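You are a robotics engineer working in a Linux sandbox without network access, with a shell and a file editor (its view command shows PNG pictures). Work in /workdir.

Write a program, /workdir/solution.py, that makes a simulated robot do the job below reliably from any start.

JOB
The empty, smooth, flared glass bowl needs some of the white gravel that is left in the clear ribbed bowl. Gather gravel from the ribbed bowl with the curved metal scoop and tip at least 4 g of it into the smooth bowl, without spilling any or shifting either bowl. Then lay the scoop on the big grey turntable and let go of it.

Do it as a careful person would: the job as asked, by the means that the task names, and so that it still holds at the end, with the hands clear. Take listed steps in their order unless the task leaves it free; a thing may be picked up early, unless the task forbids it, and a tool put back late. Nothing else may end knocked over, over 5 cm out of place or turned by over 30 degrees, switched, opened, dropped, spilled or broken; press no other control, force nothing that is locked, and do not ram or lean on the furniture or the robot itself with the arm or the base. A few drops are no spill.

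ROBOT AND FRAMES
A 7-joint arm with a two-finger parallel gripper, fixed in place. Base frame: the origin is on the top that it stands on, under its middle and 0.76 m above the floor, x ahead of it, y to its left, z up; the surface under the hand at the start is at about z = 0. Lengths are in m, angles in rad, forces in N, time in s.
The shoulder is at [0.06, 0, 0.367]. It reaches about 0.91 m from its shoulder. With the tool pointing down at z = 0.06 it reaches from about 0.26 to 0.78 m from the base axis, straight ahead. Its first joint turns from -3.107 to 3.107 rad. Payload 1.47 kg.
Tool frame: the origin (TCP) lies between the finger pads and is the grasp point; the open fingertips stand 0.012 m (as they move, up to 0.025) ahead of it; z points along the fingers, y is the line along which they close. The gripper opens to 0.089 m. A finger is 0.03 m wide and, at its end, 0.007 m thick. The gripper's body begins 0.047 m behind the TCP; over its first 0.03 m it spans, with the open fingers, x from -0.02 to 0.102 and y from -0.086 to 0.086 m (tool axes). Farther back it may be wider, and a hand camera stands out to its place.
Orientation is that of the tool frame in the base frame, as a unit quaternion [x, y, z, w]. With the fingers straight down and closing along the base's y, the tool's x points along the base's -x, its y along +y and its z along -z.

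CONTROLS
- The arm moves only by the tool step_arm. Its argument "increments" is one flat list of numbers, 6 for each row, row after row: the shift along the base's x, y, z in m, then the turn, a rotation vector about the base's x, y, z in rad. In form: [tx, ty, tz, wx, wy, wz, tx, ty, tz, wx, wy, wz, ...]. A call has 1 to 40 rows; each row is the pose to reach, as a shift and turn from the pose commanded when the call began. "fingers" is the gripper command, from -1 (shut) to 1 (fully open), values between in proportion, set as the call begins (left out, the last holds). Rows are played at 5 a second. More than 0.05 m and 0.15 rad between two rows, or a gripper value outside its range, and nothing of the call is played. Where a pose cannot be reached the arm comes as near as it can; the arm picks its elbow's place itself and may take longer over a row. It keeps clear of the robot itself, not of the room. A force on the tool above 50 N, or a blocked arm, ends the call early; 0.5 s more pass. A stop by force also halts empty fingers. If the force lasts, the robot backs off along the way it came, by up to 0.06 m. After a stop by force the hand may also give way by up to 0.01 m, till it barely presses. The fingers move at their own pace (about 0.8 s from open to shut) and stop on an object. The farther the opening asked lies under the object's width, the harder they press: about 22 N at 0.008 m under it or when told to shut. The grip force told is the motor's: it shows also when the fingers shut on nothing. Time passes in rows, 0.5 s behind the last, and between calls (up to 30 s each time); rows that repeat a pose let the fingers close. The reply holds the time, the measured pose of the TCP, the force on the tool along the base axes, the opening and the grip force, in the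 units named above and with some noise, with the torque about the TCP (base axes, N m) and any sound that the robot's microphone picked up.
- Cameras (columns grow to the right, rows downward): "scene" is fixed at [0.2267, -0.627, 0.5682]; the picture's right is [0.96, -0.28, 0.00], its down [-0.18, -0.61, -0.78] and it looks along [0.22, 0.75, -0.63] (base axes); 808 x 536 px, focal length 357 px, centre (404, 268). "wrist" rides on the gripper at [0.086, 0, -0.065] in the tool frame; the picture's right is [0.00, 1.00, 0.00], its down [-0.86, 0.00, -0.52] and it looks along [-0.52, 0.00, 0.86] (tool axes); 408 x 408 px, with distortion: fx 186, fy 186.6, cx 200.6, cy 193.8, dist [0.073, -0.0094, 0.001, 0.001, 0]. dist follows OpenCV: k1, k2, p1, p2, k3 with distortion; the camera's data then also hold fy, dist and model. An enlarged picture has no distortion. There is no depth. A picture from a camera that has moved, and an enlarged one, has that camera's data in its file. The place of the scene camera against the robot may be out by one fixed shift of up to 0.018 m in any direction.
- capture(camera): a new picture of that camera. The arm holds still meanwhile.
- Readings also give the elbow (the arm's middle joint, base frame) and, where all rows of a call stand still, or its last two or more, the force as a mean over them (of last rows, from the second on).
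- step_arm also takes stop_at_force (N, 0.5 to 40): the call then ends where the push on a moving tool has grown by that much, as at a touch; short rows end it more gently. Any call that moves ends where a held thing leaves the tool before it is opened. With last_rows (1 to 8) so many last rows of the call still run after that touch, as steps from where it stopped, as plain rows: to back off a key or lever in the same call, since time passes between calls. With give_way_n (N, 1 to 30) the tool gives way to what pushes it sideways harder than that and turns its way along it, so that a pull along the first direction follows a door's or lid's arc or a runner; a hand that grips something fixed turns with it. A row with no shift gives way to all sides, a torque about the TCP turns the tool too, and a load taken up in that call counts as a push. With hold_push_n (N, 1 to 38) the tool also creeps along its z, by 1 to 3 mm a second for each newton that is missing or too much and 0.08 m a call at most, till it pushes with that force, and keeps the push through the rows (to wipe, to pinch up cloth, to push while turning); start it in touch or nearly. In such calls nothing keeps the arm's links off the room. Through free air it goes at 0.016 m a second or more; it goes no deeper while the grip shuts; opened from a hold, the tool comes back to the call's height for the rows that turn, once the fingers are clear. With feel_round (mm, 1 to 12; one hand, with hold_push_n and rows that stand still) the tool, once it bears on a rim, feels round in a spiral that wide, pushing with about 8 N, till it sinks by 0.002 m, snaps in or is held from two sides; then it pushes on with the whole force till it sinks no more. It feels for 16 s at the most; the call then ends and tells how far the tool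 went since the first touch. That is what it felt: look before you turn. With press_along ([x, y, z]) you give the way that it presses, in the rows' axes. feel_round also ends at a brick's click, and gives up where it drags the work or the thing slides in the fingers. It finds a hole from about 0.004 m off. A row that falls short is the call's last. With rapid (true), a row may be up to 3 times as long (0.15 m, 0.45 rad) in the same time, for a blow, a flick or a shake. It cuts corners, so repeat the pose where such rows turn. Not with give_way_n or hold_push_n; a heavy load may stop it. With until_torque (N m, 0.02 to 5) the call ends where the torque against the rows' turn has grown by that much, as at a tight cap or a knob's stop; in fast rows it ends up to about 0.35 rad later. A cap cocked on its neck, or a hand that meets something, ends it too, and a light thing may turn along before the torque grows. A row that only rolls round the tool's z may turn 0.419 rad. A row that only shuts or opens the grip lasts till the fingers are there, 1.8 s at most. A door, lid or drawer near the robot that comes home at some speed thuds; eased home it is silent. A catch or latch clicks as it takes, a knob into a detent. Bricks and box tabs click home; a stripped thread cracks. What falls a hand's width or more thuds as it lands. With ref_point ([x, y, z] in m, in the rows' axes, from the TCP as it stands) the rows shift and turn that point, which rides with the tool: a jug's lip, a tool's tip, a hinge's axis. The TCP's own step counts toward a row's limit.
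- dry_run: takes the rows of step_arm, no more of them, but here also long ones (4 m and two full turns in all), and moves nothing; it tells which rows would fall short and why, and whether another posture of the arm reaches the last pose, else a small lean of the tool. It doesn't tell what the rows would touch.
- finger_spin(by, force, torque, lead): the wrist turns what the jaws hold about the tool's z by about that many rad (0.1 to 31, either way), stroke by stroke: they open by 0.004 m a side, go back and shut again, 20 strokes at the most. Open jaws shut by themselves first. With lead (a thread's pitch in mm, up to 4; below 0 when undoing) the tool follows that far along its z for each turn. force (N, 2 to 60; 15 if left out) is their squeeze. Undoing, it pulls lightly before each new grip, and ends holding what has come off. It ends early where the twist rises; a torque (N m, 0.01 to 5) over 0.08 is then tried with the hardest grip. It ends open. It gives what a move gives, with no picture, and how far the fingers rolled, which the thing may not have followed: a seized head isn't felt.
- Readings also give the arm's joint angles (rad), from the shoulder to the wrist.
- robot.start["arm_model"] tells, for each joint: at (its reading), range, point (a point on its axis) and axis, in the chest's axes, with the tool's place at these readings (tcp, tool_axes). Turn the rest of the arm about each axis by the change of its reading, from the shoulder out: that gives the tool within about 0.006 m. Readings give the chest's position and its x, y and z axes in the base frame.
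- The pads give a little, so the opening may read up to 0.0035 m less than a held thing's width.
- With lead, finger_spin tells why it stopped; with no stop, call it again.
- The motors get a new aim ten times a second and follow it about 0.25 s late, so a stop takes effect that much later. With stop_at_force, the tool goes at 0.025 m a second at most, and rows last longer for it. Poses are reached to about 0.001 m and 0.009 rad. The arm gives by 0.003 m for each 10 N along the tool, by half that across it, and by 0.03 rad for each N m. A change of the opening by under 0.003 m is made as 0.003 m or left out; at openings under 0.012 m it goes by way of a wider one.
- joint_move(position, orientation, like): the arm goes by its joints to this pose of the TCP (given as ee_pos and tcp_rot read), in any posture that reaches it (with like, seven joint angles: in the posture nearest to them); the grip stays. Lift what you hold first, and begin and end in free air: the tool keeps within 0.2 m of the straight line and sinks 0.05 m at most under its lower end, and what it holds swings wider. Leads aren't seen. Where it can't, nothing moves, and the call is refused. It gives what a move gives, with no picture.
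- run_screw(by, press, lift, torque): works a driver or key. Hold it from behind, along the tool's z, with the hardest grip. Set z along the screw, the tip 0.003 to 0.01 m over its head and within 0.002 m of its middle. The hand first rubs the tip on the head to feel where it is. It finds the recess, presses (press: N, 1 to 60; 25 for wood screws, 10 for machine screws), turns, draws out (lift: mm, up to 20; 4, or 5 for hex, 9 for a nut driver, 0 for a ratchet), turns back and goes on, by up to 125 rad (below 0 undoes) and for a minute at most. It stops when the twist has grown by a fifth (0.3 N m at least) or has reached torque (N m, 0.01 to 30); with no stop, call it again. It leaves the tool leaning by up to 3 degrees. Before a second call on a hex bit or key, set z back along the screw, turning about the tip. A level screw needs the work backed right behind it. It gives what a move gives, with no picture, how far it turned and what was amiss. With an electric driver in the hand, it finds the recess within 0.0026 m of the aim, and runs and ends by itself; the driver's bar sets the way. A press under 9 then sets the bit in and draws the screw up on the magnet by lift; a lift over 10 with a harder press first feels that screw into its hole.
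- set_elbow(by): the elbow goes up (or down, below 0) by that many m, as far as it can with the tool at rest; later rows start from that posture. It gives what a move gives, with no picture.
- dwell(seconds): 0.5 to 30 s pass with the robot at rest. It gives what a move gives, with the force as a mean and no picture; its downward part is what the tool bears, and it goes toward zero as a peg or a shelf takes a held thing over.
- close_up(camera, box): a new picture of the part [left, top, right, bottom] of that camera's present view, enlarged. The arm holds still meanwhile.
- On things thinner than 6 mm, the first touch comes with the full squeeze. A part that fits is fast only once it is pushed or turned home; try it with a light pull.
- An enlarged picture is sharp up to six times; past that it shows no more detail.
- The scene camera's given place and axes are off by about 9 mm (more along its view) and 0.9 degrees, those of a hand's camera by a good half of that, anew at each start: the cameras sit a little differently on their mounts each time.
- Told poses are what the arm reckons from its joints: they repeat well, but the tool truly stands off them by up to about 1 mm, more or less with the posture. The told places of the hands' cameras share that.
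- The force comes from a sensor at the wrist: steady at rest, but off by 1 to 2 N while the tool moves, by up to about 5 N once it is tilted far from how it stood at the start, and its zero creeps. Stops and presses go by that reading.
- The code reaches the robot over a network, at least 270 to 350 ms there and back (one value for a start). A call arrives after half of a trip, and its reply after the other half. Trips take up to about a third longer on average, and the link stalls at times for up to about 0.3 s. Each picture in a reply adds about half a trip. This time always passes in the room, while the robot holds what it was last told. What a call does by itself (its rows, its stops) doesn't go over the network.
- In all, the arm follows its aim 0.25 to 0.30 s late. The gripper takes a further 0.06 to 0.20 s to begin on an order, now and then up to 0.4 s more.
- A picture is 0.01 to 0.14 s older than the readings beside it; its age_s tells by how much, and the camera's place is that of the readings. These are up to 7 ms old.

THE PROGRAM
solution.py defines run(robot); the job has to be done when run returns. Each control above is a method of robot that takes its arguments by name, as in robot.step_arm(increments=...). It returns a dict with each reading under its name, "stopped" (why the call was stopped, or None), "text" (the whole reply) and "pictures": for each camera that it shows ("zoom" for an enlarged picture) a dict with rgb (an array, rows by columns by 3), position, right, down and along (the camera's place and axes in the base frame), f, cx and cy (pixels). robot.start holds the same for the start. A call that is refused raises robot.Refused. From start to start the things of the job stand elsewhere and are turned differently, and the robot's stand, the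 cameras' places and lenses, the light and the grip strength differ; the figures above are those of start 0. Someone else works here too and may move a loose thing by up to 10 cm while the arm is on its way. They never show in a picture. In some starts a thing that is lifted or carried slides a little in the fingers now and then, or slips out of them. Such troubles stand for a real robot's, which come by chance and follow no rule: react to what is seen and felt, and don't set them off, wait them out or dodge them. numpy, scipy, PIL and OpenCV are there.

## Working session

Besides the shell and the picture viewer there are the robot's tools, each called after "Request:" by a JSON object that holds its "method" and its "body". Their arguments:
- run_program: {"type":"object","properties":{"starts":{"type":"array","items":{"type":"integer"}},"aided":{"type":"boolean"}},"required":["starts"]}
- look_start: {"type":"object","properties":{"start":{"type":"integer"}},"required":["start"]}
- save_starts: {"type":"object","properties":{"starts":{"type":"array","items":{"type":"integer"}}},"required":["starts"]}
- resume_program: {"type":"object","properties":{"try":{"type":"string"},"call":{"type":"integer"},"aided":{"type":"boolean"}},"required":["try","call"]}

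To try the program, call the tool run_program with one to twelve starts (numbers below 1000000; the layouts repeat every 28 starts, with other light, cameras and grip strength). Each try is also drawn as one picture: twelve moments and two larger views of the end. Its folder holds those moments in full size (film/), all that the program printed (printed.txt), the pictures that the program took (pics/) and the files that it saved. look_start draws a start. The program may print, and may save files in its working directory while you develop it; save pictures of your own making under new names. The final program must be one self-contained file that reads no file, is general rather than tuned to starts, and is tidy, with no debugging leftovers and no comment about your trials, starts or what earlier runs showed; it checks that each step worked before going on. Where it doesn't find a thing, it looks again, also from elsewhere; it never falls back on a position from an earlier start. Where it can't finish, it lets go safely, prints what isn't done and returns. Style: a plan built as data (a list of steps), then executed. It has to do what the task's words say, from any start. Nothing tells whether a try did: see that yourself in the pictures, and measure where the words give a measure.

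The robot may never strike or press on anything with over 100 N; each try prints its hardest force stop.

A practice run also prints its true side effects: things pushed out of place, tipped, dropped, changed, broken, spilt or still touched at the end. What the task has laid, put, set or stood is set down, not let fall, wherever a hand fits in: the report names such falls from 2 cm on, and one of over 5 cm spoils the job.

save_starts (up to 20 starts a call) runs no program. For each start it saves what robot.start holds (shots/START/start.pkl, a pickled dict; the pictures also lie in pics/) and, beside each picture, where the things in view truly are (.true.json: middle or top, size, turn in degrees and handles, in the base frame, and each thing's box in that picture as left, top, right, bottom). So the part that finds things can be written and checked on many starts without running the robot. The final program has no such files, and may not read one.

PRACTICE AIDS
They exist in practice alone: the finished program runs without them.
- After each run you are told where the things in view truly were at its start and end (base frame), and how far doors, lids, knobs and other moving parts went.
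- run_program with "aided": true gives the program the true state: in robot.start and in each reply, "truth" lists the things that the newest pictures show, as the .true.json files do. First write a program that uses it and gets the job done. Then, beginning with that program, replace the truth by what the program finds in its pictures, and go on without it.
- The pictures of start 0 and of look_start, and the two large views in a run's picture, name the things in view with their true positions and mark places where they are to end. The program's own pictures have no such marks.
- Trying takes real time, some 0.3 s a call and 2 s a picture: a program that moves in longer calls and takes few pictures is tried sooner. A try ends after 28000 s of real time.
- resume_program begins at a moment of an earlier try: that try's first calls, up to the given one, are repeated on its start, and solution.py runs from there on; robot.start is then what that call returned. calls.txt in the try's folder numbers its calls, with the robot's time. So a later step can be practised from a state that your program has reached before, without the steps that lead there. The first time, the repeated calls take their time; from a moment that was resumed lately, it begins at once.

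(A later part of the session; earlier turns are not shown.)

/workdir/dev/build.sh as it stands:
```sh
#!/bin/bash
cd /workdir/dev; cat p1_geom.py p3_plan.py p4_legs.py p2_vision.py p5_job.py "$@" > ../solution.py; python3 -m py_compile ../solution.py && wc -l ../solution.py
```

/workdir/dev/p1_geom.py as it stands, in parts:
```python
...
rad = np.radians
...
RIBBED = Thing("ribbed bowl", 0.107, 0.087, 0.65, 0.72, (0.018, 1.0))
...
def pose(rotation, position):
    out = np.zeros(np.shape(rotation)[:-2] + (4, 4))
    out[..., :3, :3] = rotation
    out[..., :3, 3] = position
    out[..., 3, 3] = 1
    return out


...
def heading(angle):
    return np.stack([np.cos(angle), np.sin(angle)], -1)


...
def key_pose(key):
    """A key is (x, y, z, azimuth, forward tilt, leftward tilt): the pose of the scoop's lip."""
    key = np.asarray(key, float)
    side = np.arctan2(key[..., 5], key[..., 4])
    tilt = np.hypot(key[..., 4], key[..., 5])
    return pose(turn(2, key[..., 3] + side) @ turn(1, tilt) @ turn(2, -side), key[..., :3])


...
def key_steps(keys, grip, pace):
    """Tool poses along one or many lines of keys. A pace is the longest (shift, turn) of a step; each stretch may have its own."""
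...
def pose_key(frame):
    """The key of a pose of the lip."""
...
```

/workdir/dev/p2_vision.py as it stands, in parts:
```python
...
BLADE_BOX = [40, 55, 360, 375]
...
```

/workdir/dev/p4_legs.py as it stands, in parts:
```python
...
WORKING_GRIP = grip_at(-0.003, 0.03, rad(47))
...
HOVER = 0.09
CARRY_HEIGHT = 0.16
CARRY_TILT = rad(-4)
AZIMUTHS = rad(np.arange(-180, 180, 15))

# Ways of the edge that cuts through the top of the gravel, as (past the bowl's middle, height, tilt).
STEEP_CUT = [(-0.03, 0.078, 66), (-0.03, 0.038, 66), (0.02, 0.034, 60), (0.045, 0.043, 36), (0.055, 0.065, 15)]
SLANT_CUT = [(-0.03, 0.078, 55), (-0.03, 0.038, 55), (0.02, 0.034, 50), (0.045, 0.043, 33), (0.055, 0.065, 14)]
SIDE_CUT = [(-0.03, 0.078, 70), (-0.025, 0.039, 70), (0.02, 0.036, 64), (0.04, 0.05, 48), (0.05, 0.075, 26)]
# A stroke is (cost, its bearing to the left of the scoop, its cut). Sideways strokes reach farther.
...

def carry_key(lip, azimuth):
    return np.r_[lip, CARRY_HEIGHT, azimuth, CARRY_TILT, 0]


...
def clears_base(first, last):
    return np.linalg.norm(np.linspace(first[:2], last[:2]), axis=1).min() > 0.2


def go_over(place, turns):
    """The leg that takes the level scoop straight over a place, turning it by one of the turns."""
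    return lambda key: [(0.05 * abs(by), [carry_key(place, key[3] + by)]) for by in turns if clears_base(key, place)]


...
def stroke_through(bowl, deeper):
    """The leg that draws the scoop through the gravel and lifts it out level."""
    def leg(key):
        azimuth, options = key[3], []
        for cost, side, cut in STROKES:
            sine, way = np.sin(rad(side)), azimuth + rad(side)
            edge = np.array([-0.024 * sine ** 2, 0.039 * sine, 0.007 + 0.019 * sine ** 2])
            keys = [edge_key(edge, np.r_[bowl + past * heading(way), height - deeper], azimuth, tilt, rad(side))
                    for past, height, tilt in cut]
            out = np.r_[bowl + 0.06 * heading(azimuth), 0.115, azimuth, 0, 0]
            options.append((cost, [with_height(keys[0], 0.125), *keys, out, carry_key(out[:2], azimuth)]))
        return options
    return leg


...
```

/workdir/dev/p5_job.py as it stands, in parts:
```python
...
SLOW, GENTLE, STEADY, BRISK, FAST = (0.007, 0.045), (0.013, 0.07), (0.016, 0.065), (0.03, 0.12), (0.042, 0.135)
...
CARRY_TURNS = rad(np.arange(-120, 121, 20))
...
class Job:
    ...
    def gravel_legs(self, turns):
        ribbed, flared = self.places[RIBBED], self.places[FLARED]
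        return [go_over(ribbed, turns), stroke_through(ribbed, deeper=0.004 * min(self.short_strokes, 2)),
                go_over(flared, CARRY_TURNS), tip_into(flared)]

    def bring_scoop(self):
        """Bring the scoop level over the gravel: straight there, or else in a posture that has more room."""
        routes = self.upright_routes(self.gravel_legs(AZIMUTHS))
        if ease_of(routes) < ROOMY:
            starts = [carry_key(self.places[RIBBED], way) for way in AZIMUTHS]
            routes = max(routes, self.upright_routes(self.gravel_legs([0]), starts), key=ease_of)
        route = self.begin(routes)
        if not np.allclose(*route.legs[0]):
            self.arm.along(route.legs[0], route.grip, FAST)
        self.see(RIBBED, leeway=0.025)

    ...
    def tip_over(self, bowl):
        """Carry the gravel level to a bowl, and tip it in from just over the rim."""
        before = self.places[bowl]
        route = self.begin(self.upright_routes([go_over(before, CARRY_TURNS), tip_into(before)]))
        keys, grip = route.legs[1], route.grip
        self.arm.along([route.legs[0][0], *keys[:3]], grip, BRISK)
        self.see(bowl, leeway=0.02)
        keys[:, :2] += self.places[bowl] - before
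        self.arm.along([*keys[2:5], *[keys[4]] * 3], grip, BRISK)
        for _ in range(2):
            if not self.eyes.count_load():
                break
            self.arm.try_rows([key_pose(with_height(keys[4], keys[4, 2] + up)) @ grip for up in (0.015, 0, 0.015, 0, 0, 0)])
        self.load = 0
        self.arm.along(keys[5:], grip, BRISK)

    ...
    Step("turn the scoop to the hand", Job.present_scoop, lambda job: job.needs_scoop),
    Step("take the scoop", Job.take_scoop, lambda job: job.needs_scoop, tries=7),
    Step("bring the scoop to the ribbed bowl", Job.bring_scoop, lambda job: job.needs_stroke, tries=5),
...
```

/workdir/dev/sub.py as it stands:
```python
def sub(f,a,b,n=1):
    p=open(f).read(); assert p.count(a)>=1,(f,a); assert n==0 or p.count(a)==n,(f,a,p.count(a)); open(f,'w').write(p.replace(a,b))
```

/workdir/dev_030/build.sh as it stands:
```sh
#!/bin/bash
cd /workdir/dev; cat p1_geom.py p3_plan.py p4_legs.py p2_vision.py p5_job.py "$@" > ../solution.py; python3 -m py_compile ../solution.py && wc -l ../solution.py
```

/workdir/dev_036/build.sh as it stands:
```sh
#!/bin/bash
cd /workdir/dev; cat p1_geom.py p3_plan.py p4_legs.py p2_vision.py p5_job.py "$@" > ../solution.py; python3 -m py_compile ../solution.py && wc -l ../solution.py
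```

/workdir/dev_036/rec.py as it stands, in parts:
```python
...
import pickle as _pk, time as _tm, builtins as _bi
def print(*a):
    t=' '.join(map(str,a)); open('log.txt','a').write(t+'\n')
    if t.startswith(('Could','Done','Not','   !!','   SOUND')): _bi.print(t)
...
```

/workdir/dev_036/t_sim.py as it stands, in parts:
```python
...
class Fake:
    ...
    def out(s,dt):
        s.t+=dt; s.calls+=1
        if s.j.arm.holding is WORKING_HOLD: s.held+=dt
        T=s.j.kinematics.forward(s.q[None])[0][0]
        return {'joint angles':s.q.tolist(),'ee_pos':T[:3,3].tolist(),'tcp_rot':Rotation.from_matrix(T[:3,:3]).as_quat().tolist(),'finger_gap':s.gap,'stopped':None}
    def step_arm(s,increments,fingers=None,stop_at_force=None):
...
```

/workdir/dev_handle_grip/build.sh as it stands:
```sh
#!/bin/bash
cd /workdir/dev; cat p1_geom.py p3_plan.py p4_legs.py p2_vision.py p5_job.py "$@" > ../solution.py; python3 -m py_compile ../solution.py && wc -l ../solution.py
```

```bash
cd /workdir; cat dev/x_grip.py | head -30; grep -n close_up runs/044_start408/calls.txt runs/044_start404/calls.txt; cat runs/044_start408/calls.txt | sed -n 22,40p
```

```text
# ---- experiment: how long does a grip last
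GRIPS=[(-.003,.029,47,8),(-.003,.026,47,0),(-.003,.030,47,10)]*3
def _truth(r,name): return next((t for t in r['truth'] if t['name']==name),None)
def _place(t):
    az=wrap(rad(t['yaw'])+np.pi); return np.r_[np.array(t['handles'][0][:2])+0.0655*heading(az),az]
def run(robot):
    job=Job(robot); arm=job.arm; N={RIBBED:'ribbed bowl',FLARED:'flared bowl',TURNTABLE:'turntable'}
    for th,n in N.items():
        t=_truth(robot.start,n); job.places[th]=np.array(t.get('centre',t.get('top'))[:2])
    job.places[SCOOP]=_place(_truth(robot.start,'metal scoop')); job.sought=set(); spot=np.array([.5,-.02])
    todo=list(GRIPS); n=0
    while todo and n<14:
        n+=1; g=todo[0]
        try: job.present_scoop()
        except Failed as e: print('present',e); job.recover(e); job.sought=set()
        arm.rise_to(.26); job.look_at(job.places[SCOOP],.35); r=robot.capture(camera='wrist'); t=_truth(r,'metal scoop')
        if t is None or t['tilt']>30 or t['centre'][2]>.03: print('lies',t and (t['tilt'],t['centre'])); return
        job.places[SCOOP]=_place(t); v=job.eyes.table_view(); b,a=v.settle(partial(edges_of,SCOOP,0.),np.r_[job.places[SCOOP],0],[.005,.005,.04,.15],.5)
        side=np.sign(b[3]); A=np.linalg.inv(LIP_FROM_AXIS)
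        G=A@rolled(side*rad(g[3]))@LIP_FROM_AXIS@grip_at(g[0],g[1],rad(g[2])); hold=Hold(G); seq=[]; calls=0; G0=grip_at(g[0],g[1],rad(g[2]))
        tilt=lambda key:[(0,[np.r_[key[:2],.11,key[3],0,0],np.r_[key[:2],.03,key[3],rad(80),0]])]
        over=lambda key:[(0.05*abs(by),[level_key(spot,key[3]+by,.11)]) for by in AZIMUTHS]
        routes=job.routes(G,[down_and_up(0,.11),over,tilt],[job.scoop_key(HOVER)],tries=100)
        if not routes: print('no route'); return
        r=job.begin(routes); log=[]
        def note():
            t=_truth(arm.reading,'metal scoop'); I=G0@np.linalg.inv(arm.tool)
            h,c=carry_points(I,np.array([t['handles'][0][:3],t['centre']]))+SCOOP_LIP
            s=np.r_[arm.reading['finger_gap']*1e4,c*1e3,h[2]*1e3]
runs/044_start408/calls.txt:7:7 10.5 s close_up
runs/044_start408/calls.txt:8:8 11.7 s close_up
runs/044_start408/calls.txt:9:9 15.0 s close_up
runs/044_start408/calls.txt:14:14 23.2 s close_up
runs/044_start408/calls.txt:31:31 65.2 s close_up
runs/044_start408/calls.txt:35:35 77.2 s close_up
runs/044_start408/calls.txt:45:45 96.3 s close_up
runs/044_start404/calls.txt:6:6 9.8 s close_up
runs/044_start404/calls.txt:7:7 10.8 s close_up
runs/044_start404/calls.txt:8:8 14.1 s close_up
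runs/044_start404/calls.txt:11:11 18.0 s close_up
runs/044_start404/calls.txt:12:12 19.1 s close_up
runs/044_start404/calls.txt:37:37 79.3 s close_up
runs/044_start404/calls.txt:41:41 91.8 s close_up
runs/044_start404/calls.txt:51:51 113.0 s close_up
22 41.2 s step_arm
23 44.0 s step_arm
24 44.4 s capture
25 47.5 s step_arm
26 50.9 s step_arm
27 51.2 s capture
28 57.0 s step_arm
29 59.7 s step_arm
30 64.9 s step_arm
31 65.2 s close_up
32 71.0 s step_arm
33 71.3 s capture
34 76.9 s step_arm
35 77.2 s close_up
36 79.0 s step_arm
37 84.2 s step_arm
38 84.5 s capture
39 87.8 s step_arm
40 89.2 s step_arm
```

```bash
cd /workdir/dev; cat > x_back.py <<'E'

def run(robot):
    R={'r':robot.start}; ims=[]
    def tool(): return pose(Rotation.from_quat(R['r']['tcp_rot']).as_matrix(),R['r']['ee_pos'])
    def go(aims,**o):
        now=tool(); rows=[np.r_[a[:3,3]-now[:3,3],Rotation.from_matrix(a[:3,:3]@now[:3,:3].T).as_rotvec()] for a in aims]
        R['r']=robot.step_arm(increments=np.ravel(rows).tolist(),**o); print(R['r']['time_s'],R['r']['stopped'],R['r']['finger_gap'],np.round(R['r']['joint angles'],2))
    def shot(tag):
        im=np.asarray(robot.close_up(camera='wrist',box=BLADE_BOX)['pictures']['zoom']['rgb'])[10:330,64:344].copy(); cv2.putText(im,tag,(5,310),0,.7,(255,255,0),2); ims.append(im)
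    k0=pose_key(tool()@np.linalg.inv(WORKING_GRIP)); shot('0'); k=k0
    for t in (15,25,35,45):
        n=np.r_[k0[:2],.16+.002*t,k0[3],-rad(t),0]; go(key_steps([k,n],WORKING_GRIP,BRISK)); k=n; shot(str(t))
    a=np.r_[k[:2]+.02*heading(k[3]),k[2]+.015,k[3:]]
    go([key_pose(x)@WORKING_GRIP for x in (a,k,a,k,k)]); shot('shake')
    cv2.imwrite('back.png',np.hstack(ims)[...,::-1])
E
./build.sh x_back.py
```

```text
1455 ../solution.py
```

Request:
{"method": "resume_program", "body": {"try": "044_start408", "call": 30}}

```text
start 408: the program ran to its end; ended at 75 s after 11 calls; force stops 0; side effects: spilled 33 ml or g; spilled 33 ml, and the words allow no drop; scoop is still touched; something was spilt; picture: runs/045_start408/film.png
truly, at the start (base frame, m): metal scoop middle [0.453, -0.007, 0.021], turned 6.0 degrees; ribbed bowl middle [0.09, 0.334, 0.044], turned 144.0 degrees; flared bowl middle [0.404, 0.247, 0.047], turned 11.0 degrees; turntable top [0.742, 0.278, 0.027], turned 0.0 degrees
truly, at the end (base frame, m): metal scoop middle [0.113, 0.314, 0.187], turned -34.0 degrees; ribbed bowl middle [0.09, 0.334, 0.044], turned 144.0 degrees; flared bowl middle [0.404, 0.247, 0.047], turned 11.0 degrees; turntable top [0.742, 0.278, 0.027], turned 0.0 degrees; black spray paint can middle [0.17, 0.64, 0.114], turned 0.0 degrees; bag of wooden balls middle [-0.184, 0.322, 0.007], its own corners [[-0.142, 0.253, 0.006], [-0.104, 0.317, 0.004], [-0.225, 0.39, 0.007], [-0.263, 0.326, 0.008]], 96% lying open; small clay pot middle [0.06, 0.705, 0.04], turned 0.0 degrees; sponge middle [-0.185, 0.57, 0.016]; gold spray paint can middle [0.29, 0.71, 0.114], turned 40.0 degrees
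truly, parts that move: turntable plate turns from 0 (shut) to 360 (open) degrees: 0 at the start, 0 to 0 on the way, 0 at the end
66.6 None 0.0742 [ 1.4   0.11 -0.7   2.66  1.15  1.29 -2.78]
68.4 None 0.0742 [ 1.3   0.31 -0.68  2.6   1.22  1.54 -2.92]
70.2 None 0.0742 [ 1.2   0.48 -0.6   2.52  1.25  1.75 -3.03]
72.0 None 0.0742 [ 0.73  0.56 -0.15  2.47  1.19  1.73 -3.06]
74.3 None 0.0742 [ 0.72  0.56 -0.14  2.47  1.19  1.72 -3.06]
```

View /workdir/runs/045_start408/back.png

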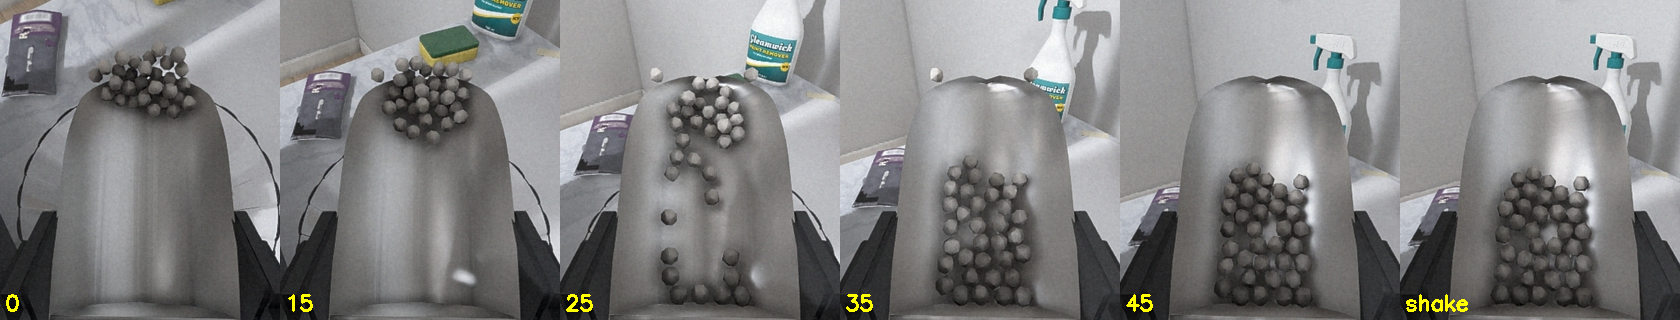

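```bash
cd /workdir/dev; python3 - <<'E'
from sub import sub
sub('p4_legs.py','''CARRY_HEIGHT = 0.16
CARRY_TILT = rad(-4)
''','''CARRY_HEIGHT = 0.16
# How the scoop is carried, as (its lip's height, its tilt). A load slumps back from the raised lip, safe from jolts.
EMPTY = (CARRY_HEIGHT, rad(-4))
LOADED = (0.18, rad(-18))
''')
sub('p4_legs.py','''def carry_key(lip, azimuth):
    return np.r_[lip, CARRY_HEIGHT, azimuth, CARRY_TILT, 0]
''','''def carry_key(lip, azimuth, bearing):
    height, tilt = bearing
    return np.r_[lip, height, azimuth, tilt, 0]
'''.replace('bearing','carriage'))
sub('p4_legs.py','''def go_over(place, turns):
    """The leg that takes the level scoop straight over a place, turning it by one of the turns."""
    return lambda key: [(0.05 * abs(by), [carry_key(place, key[3] + by)]) for by in turns if clears_base(key, place)]
''','''def go_over(place, turns, carriage):
    """The leg that takes the scoop straight over a place, turning it by one of the turns."""
    return lambda key: [(0.05 * abs(by), [carry_key(place, key[3] + by, carriage)])
                        for by in turns if clears_base(key, place)]
''')
sub('p4_legs.py','carry_key(out[:2], azimuth)]','carry_key(out[:2], azimuth, LOADED)]')
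sub('p4_legs.py','and lifts it out level.','and lifts it out with its lip raised.')
sub('p5_job.py','''        return [go_over(ribbed, turns), stroke''','''        return [go_over(ribbed, turns, EMPTY), stroke''')
sub('p5_job.py','go_over(flared, CARRY_TURNS)','go_over(flared, CARRY_TURNS, LOADED)')
sub('p5_job.py','go_over(before, CARRY_TURNS)','go_over(before, CARRY_TURNS, LOADED)')
sub('p5_job.py','carry_key(self.places[RIBBED], way)','carry_key(self.places[RIBBED], way, EMPTY)')
sub('p5_job.py','Carry the gravel level to a bowl','Carry the gravel to a bowl')
sub('p5_job.py','job.needs_scoop, tries=7','job.needs_scoop, tries=12')
E
cd ..; export OMP_NUM_THREADS=1; (python3 dev/t_sim.py 0 0 1 2 3 4 5 6 7 9 11 12 13 14 > /tmp/a.txt &  python3 dev/t_sim.py 0 15 16 17 18 19 20 21 22 23 24 25 26 27 > /tmp/b.txt; wait); cat /tmp/a.txt /tmp/b.txt | sed -E 's/ [0-9]+s\(\+[0-9]+\)//g'
```

```text
 0 r  0 | take 1.04j2 w1.29 | brin 0.94 w1.16 | gath 0.93 w0.94 | tip 0.94 w0.94 | lay_ 0.33j3 w0.22 | held 46 cpu 1
 1 r  0 | take 0.63j4 w1.11 | brin 1.12j7 w9.00 | gath 1.00 w1.12 | tip 1.00 w1.50 | lay_ 1.00 w0.96 | held 55 cpu 1
 2 r  0 | take 1.20j3 w1.32 | brin 1.00 w1.50 | gath 1.00 w1.18 | tip 1.00 w1.18 | lay_ 1.00 w0.94 | held 45 cpu 1
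 3 r  0 | take 1.05j3 w1.07 | brin 1.00 w1.50 | gath 1.00 w1.06 | tip 1.00 w1.06 | lay_ 0.33j2 w0.22 | held 44 cpu 2
 4 r  0 | take 1.11j3 w1.06 | brin 1.00 w1.50 | gath 1.00 w1.50 | tip 1.00 w1.00 | lay_ 0.81 w0.82 | held 45 cpu 1
 5 r  0 | take 0.64j4 w1.50 | brin 0.64 w0.87 | gath 0.68 w0.68 | tip 0.68 w0.68 | lay_ 1.08j3 w1.00 | held 47 cpu 1
 6 r  0 | pres 1.47j3 w1.48 | take 1.02j2 w1.33 | brin 0.98 w1.12 | gath 0.98 w1.12 | tip 0.98 w0.97 | lay_ 0.91 w0.82 | held 43 cpu 3
 7 r  0 | take 0.66j3 w1.50 | brin 0.62 w0.62 | gath 0.85 w0.86 | tip 0.88 w0.88 | lay_ 1.00 w1.45 | held 45 cpu 1
 9 r  0 | pres 1.49j4 w1.50 | take 0.97j2 w1.46 | brin 1.00 w1.31 | gath 1.00 w1.01 | tip 1.00 w1.01 | lay_ 1.08j3 w1.00 | held 46 cpu 4
11 r  0 | pres 1.36j3 w1.36 | take 0.44j4 w0.54 | brin 0.64j2 w9.00 | gath 0.78 w0.78 | tip 1.00 w1.08 | lay_ 1.00 w1.31 | held 44 cpu 3
12 r  0 | pres 0.98j1 w0.99 | take 0.89j2 w1.28 | brin 0.41 w1.50 | gath 0.43 w0.59 | tip 0.90 w1.22 | lay_ 0.59 w0.53 | held 44 cpu 3
13 r  0 | take 0.79j2 w0.79 | brin 1.31j6 w9.00 | gath 1.00 w1.31 | tip 1.00 w1.40 | lay_ 1.00 w0.93 | held 53 cpu 2
14 r  0 | pres 1.49j1 w1.50 | take 0.47j5 w1.42 | brin 0.41 w0.75 | gath 0.41 w0.39 | tip 0.46 w0.39 | lay_ 0.33j3 w0.22 | held 45 cpu 3
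15 r  0 | take 0.77j2 w0.96 | brin 0.78 w1.13 | gath 0.78 w0.79 | tip 0.78 w0.78 | lay_ 1.00j3 w0.63 | held 46 cpu 1
16 r  0 | take 0.95j4 w1.12 | brin 1.00j6 w9.00 | gath 0.92 w0.92 | tip 1.00 w1.50 | lay_ 0.98 w0.91 | held 55 cpu 1
17 r  0 | take 0.41j3 w0.84 | brin 0.68 w0.84 | gath 0.68 w0.68 | tip 0.93 w0.79 | lay_ 1.49j4 w1.44 | held 48 cpu 2
18 r  0 | take 0.62j2 w0.75 | brin 0.69 w0.69 | gath 1.00 w1.10 | tip 1.00 w1.10 | lay_ 0.98 w0.89 | held 45 cpu 1
19 r  0 | take 0.58j2 w0.74 | brin 0.98j5 w9.00 | gath 0.98 w1.18 | tip 0.98 w1.03 | lay_ 0.45 w0.36 | held 49 cpu 2
20 r  0 | take 0.63j2 w0.62 | brin 0.85 w1.19 | gath 0.86 w0.87 | tip 0.83 w0.83 | lay_ 1.00 w1.00 | held 46 cpu 1
21 r  0 | pres 1.23j2 w1.23 | take 0.47j3 w1.19 | brin 0.78j5 w9.00 | gath 0.78 w0.77 | tip 0.84 w0.84 | lay_ 1.00 w1.09 | held 51 cpu 4
22 r  0 | take 0.82j2 w1.50 | brin 0.82 w1.50 | gath 1.00 w1.06 | tip 1.00 w1.06 | lay_ 0.79 w0.79 | held 45 cpu 1
23 r  0 | take 1.07j3 w1.06 | brin 1.00 w1.40 | gath 1.00 w1.43 | tip 1.00 w1.15 | lay_ 1.08j3 w1.00 | held 47 cpu 2
24 r  0 | take 0.46j3 w1.47 | brin 0.75j5 w9.00 | gath 0.88 w0.88 | tip 0.89 w0.89 | lay_ 1.49j3 w1.44 | held 54 cpu 3
25 r  0 | take 0.55j3 w0.64 | brin 0.92j3 w9.00 | gath 0.92 w0.92 | tip 0.92 w0.92 | lay_ 1.00 w0.92 | held 46 cpu 1
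26 r  0 | pres 1.17j2 w1.17 | take 0.97j2 w1.38 | brin 0.91 w1.02 | gath 0.98 w1.01 | tip 0.97 w0.97 | lay_ 0.60 w0.51 | held 44 cpu 3
27 r  0 | take 1.36j3 w1.45 | brin 1.31j5 w9.00 | gath 1.00 w1.45 | tip 1.00 w1.29 | lay_ 1.00 w1.44 | held 52 cpu 1
```

```bash
cd /workdir/dev; python3 - <<'E'
from sub import sub
sub('p4_legs.py','(-0.03, 0.038, 66), (0.02, 0.034, 60), (0.045, 0.043, 36)','(-0.03, 0.041, 66), (0.02, 0.037, 60), (0.045, 0.045, 36)')
sub('p4_legs.py','(-0.03, 0.038, 55), (0.02, 0.034, 50), (0.045, 0.043, 33)','(-0.03, 0.041, 55), (0.02, 0.037, 50), (0.045, 0.045, 33)')
sub('p4_legs.py','(-0.025, 0.039, 70), (0.02, 0.036, 64), (0.04, 0.05, 48)','(-0.025, 0.043, 70), (0.02, 0.04, 64), (0.04, 0.053, 48)')
sub('rec.py','''def print(*a):''','''import numpy as _np; _np.set_printoptions(suppress=True)
def print(*a):''')
E
./build.sh rec.py
```

```text
1516 ../solution.py
```

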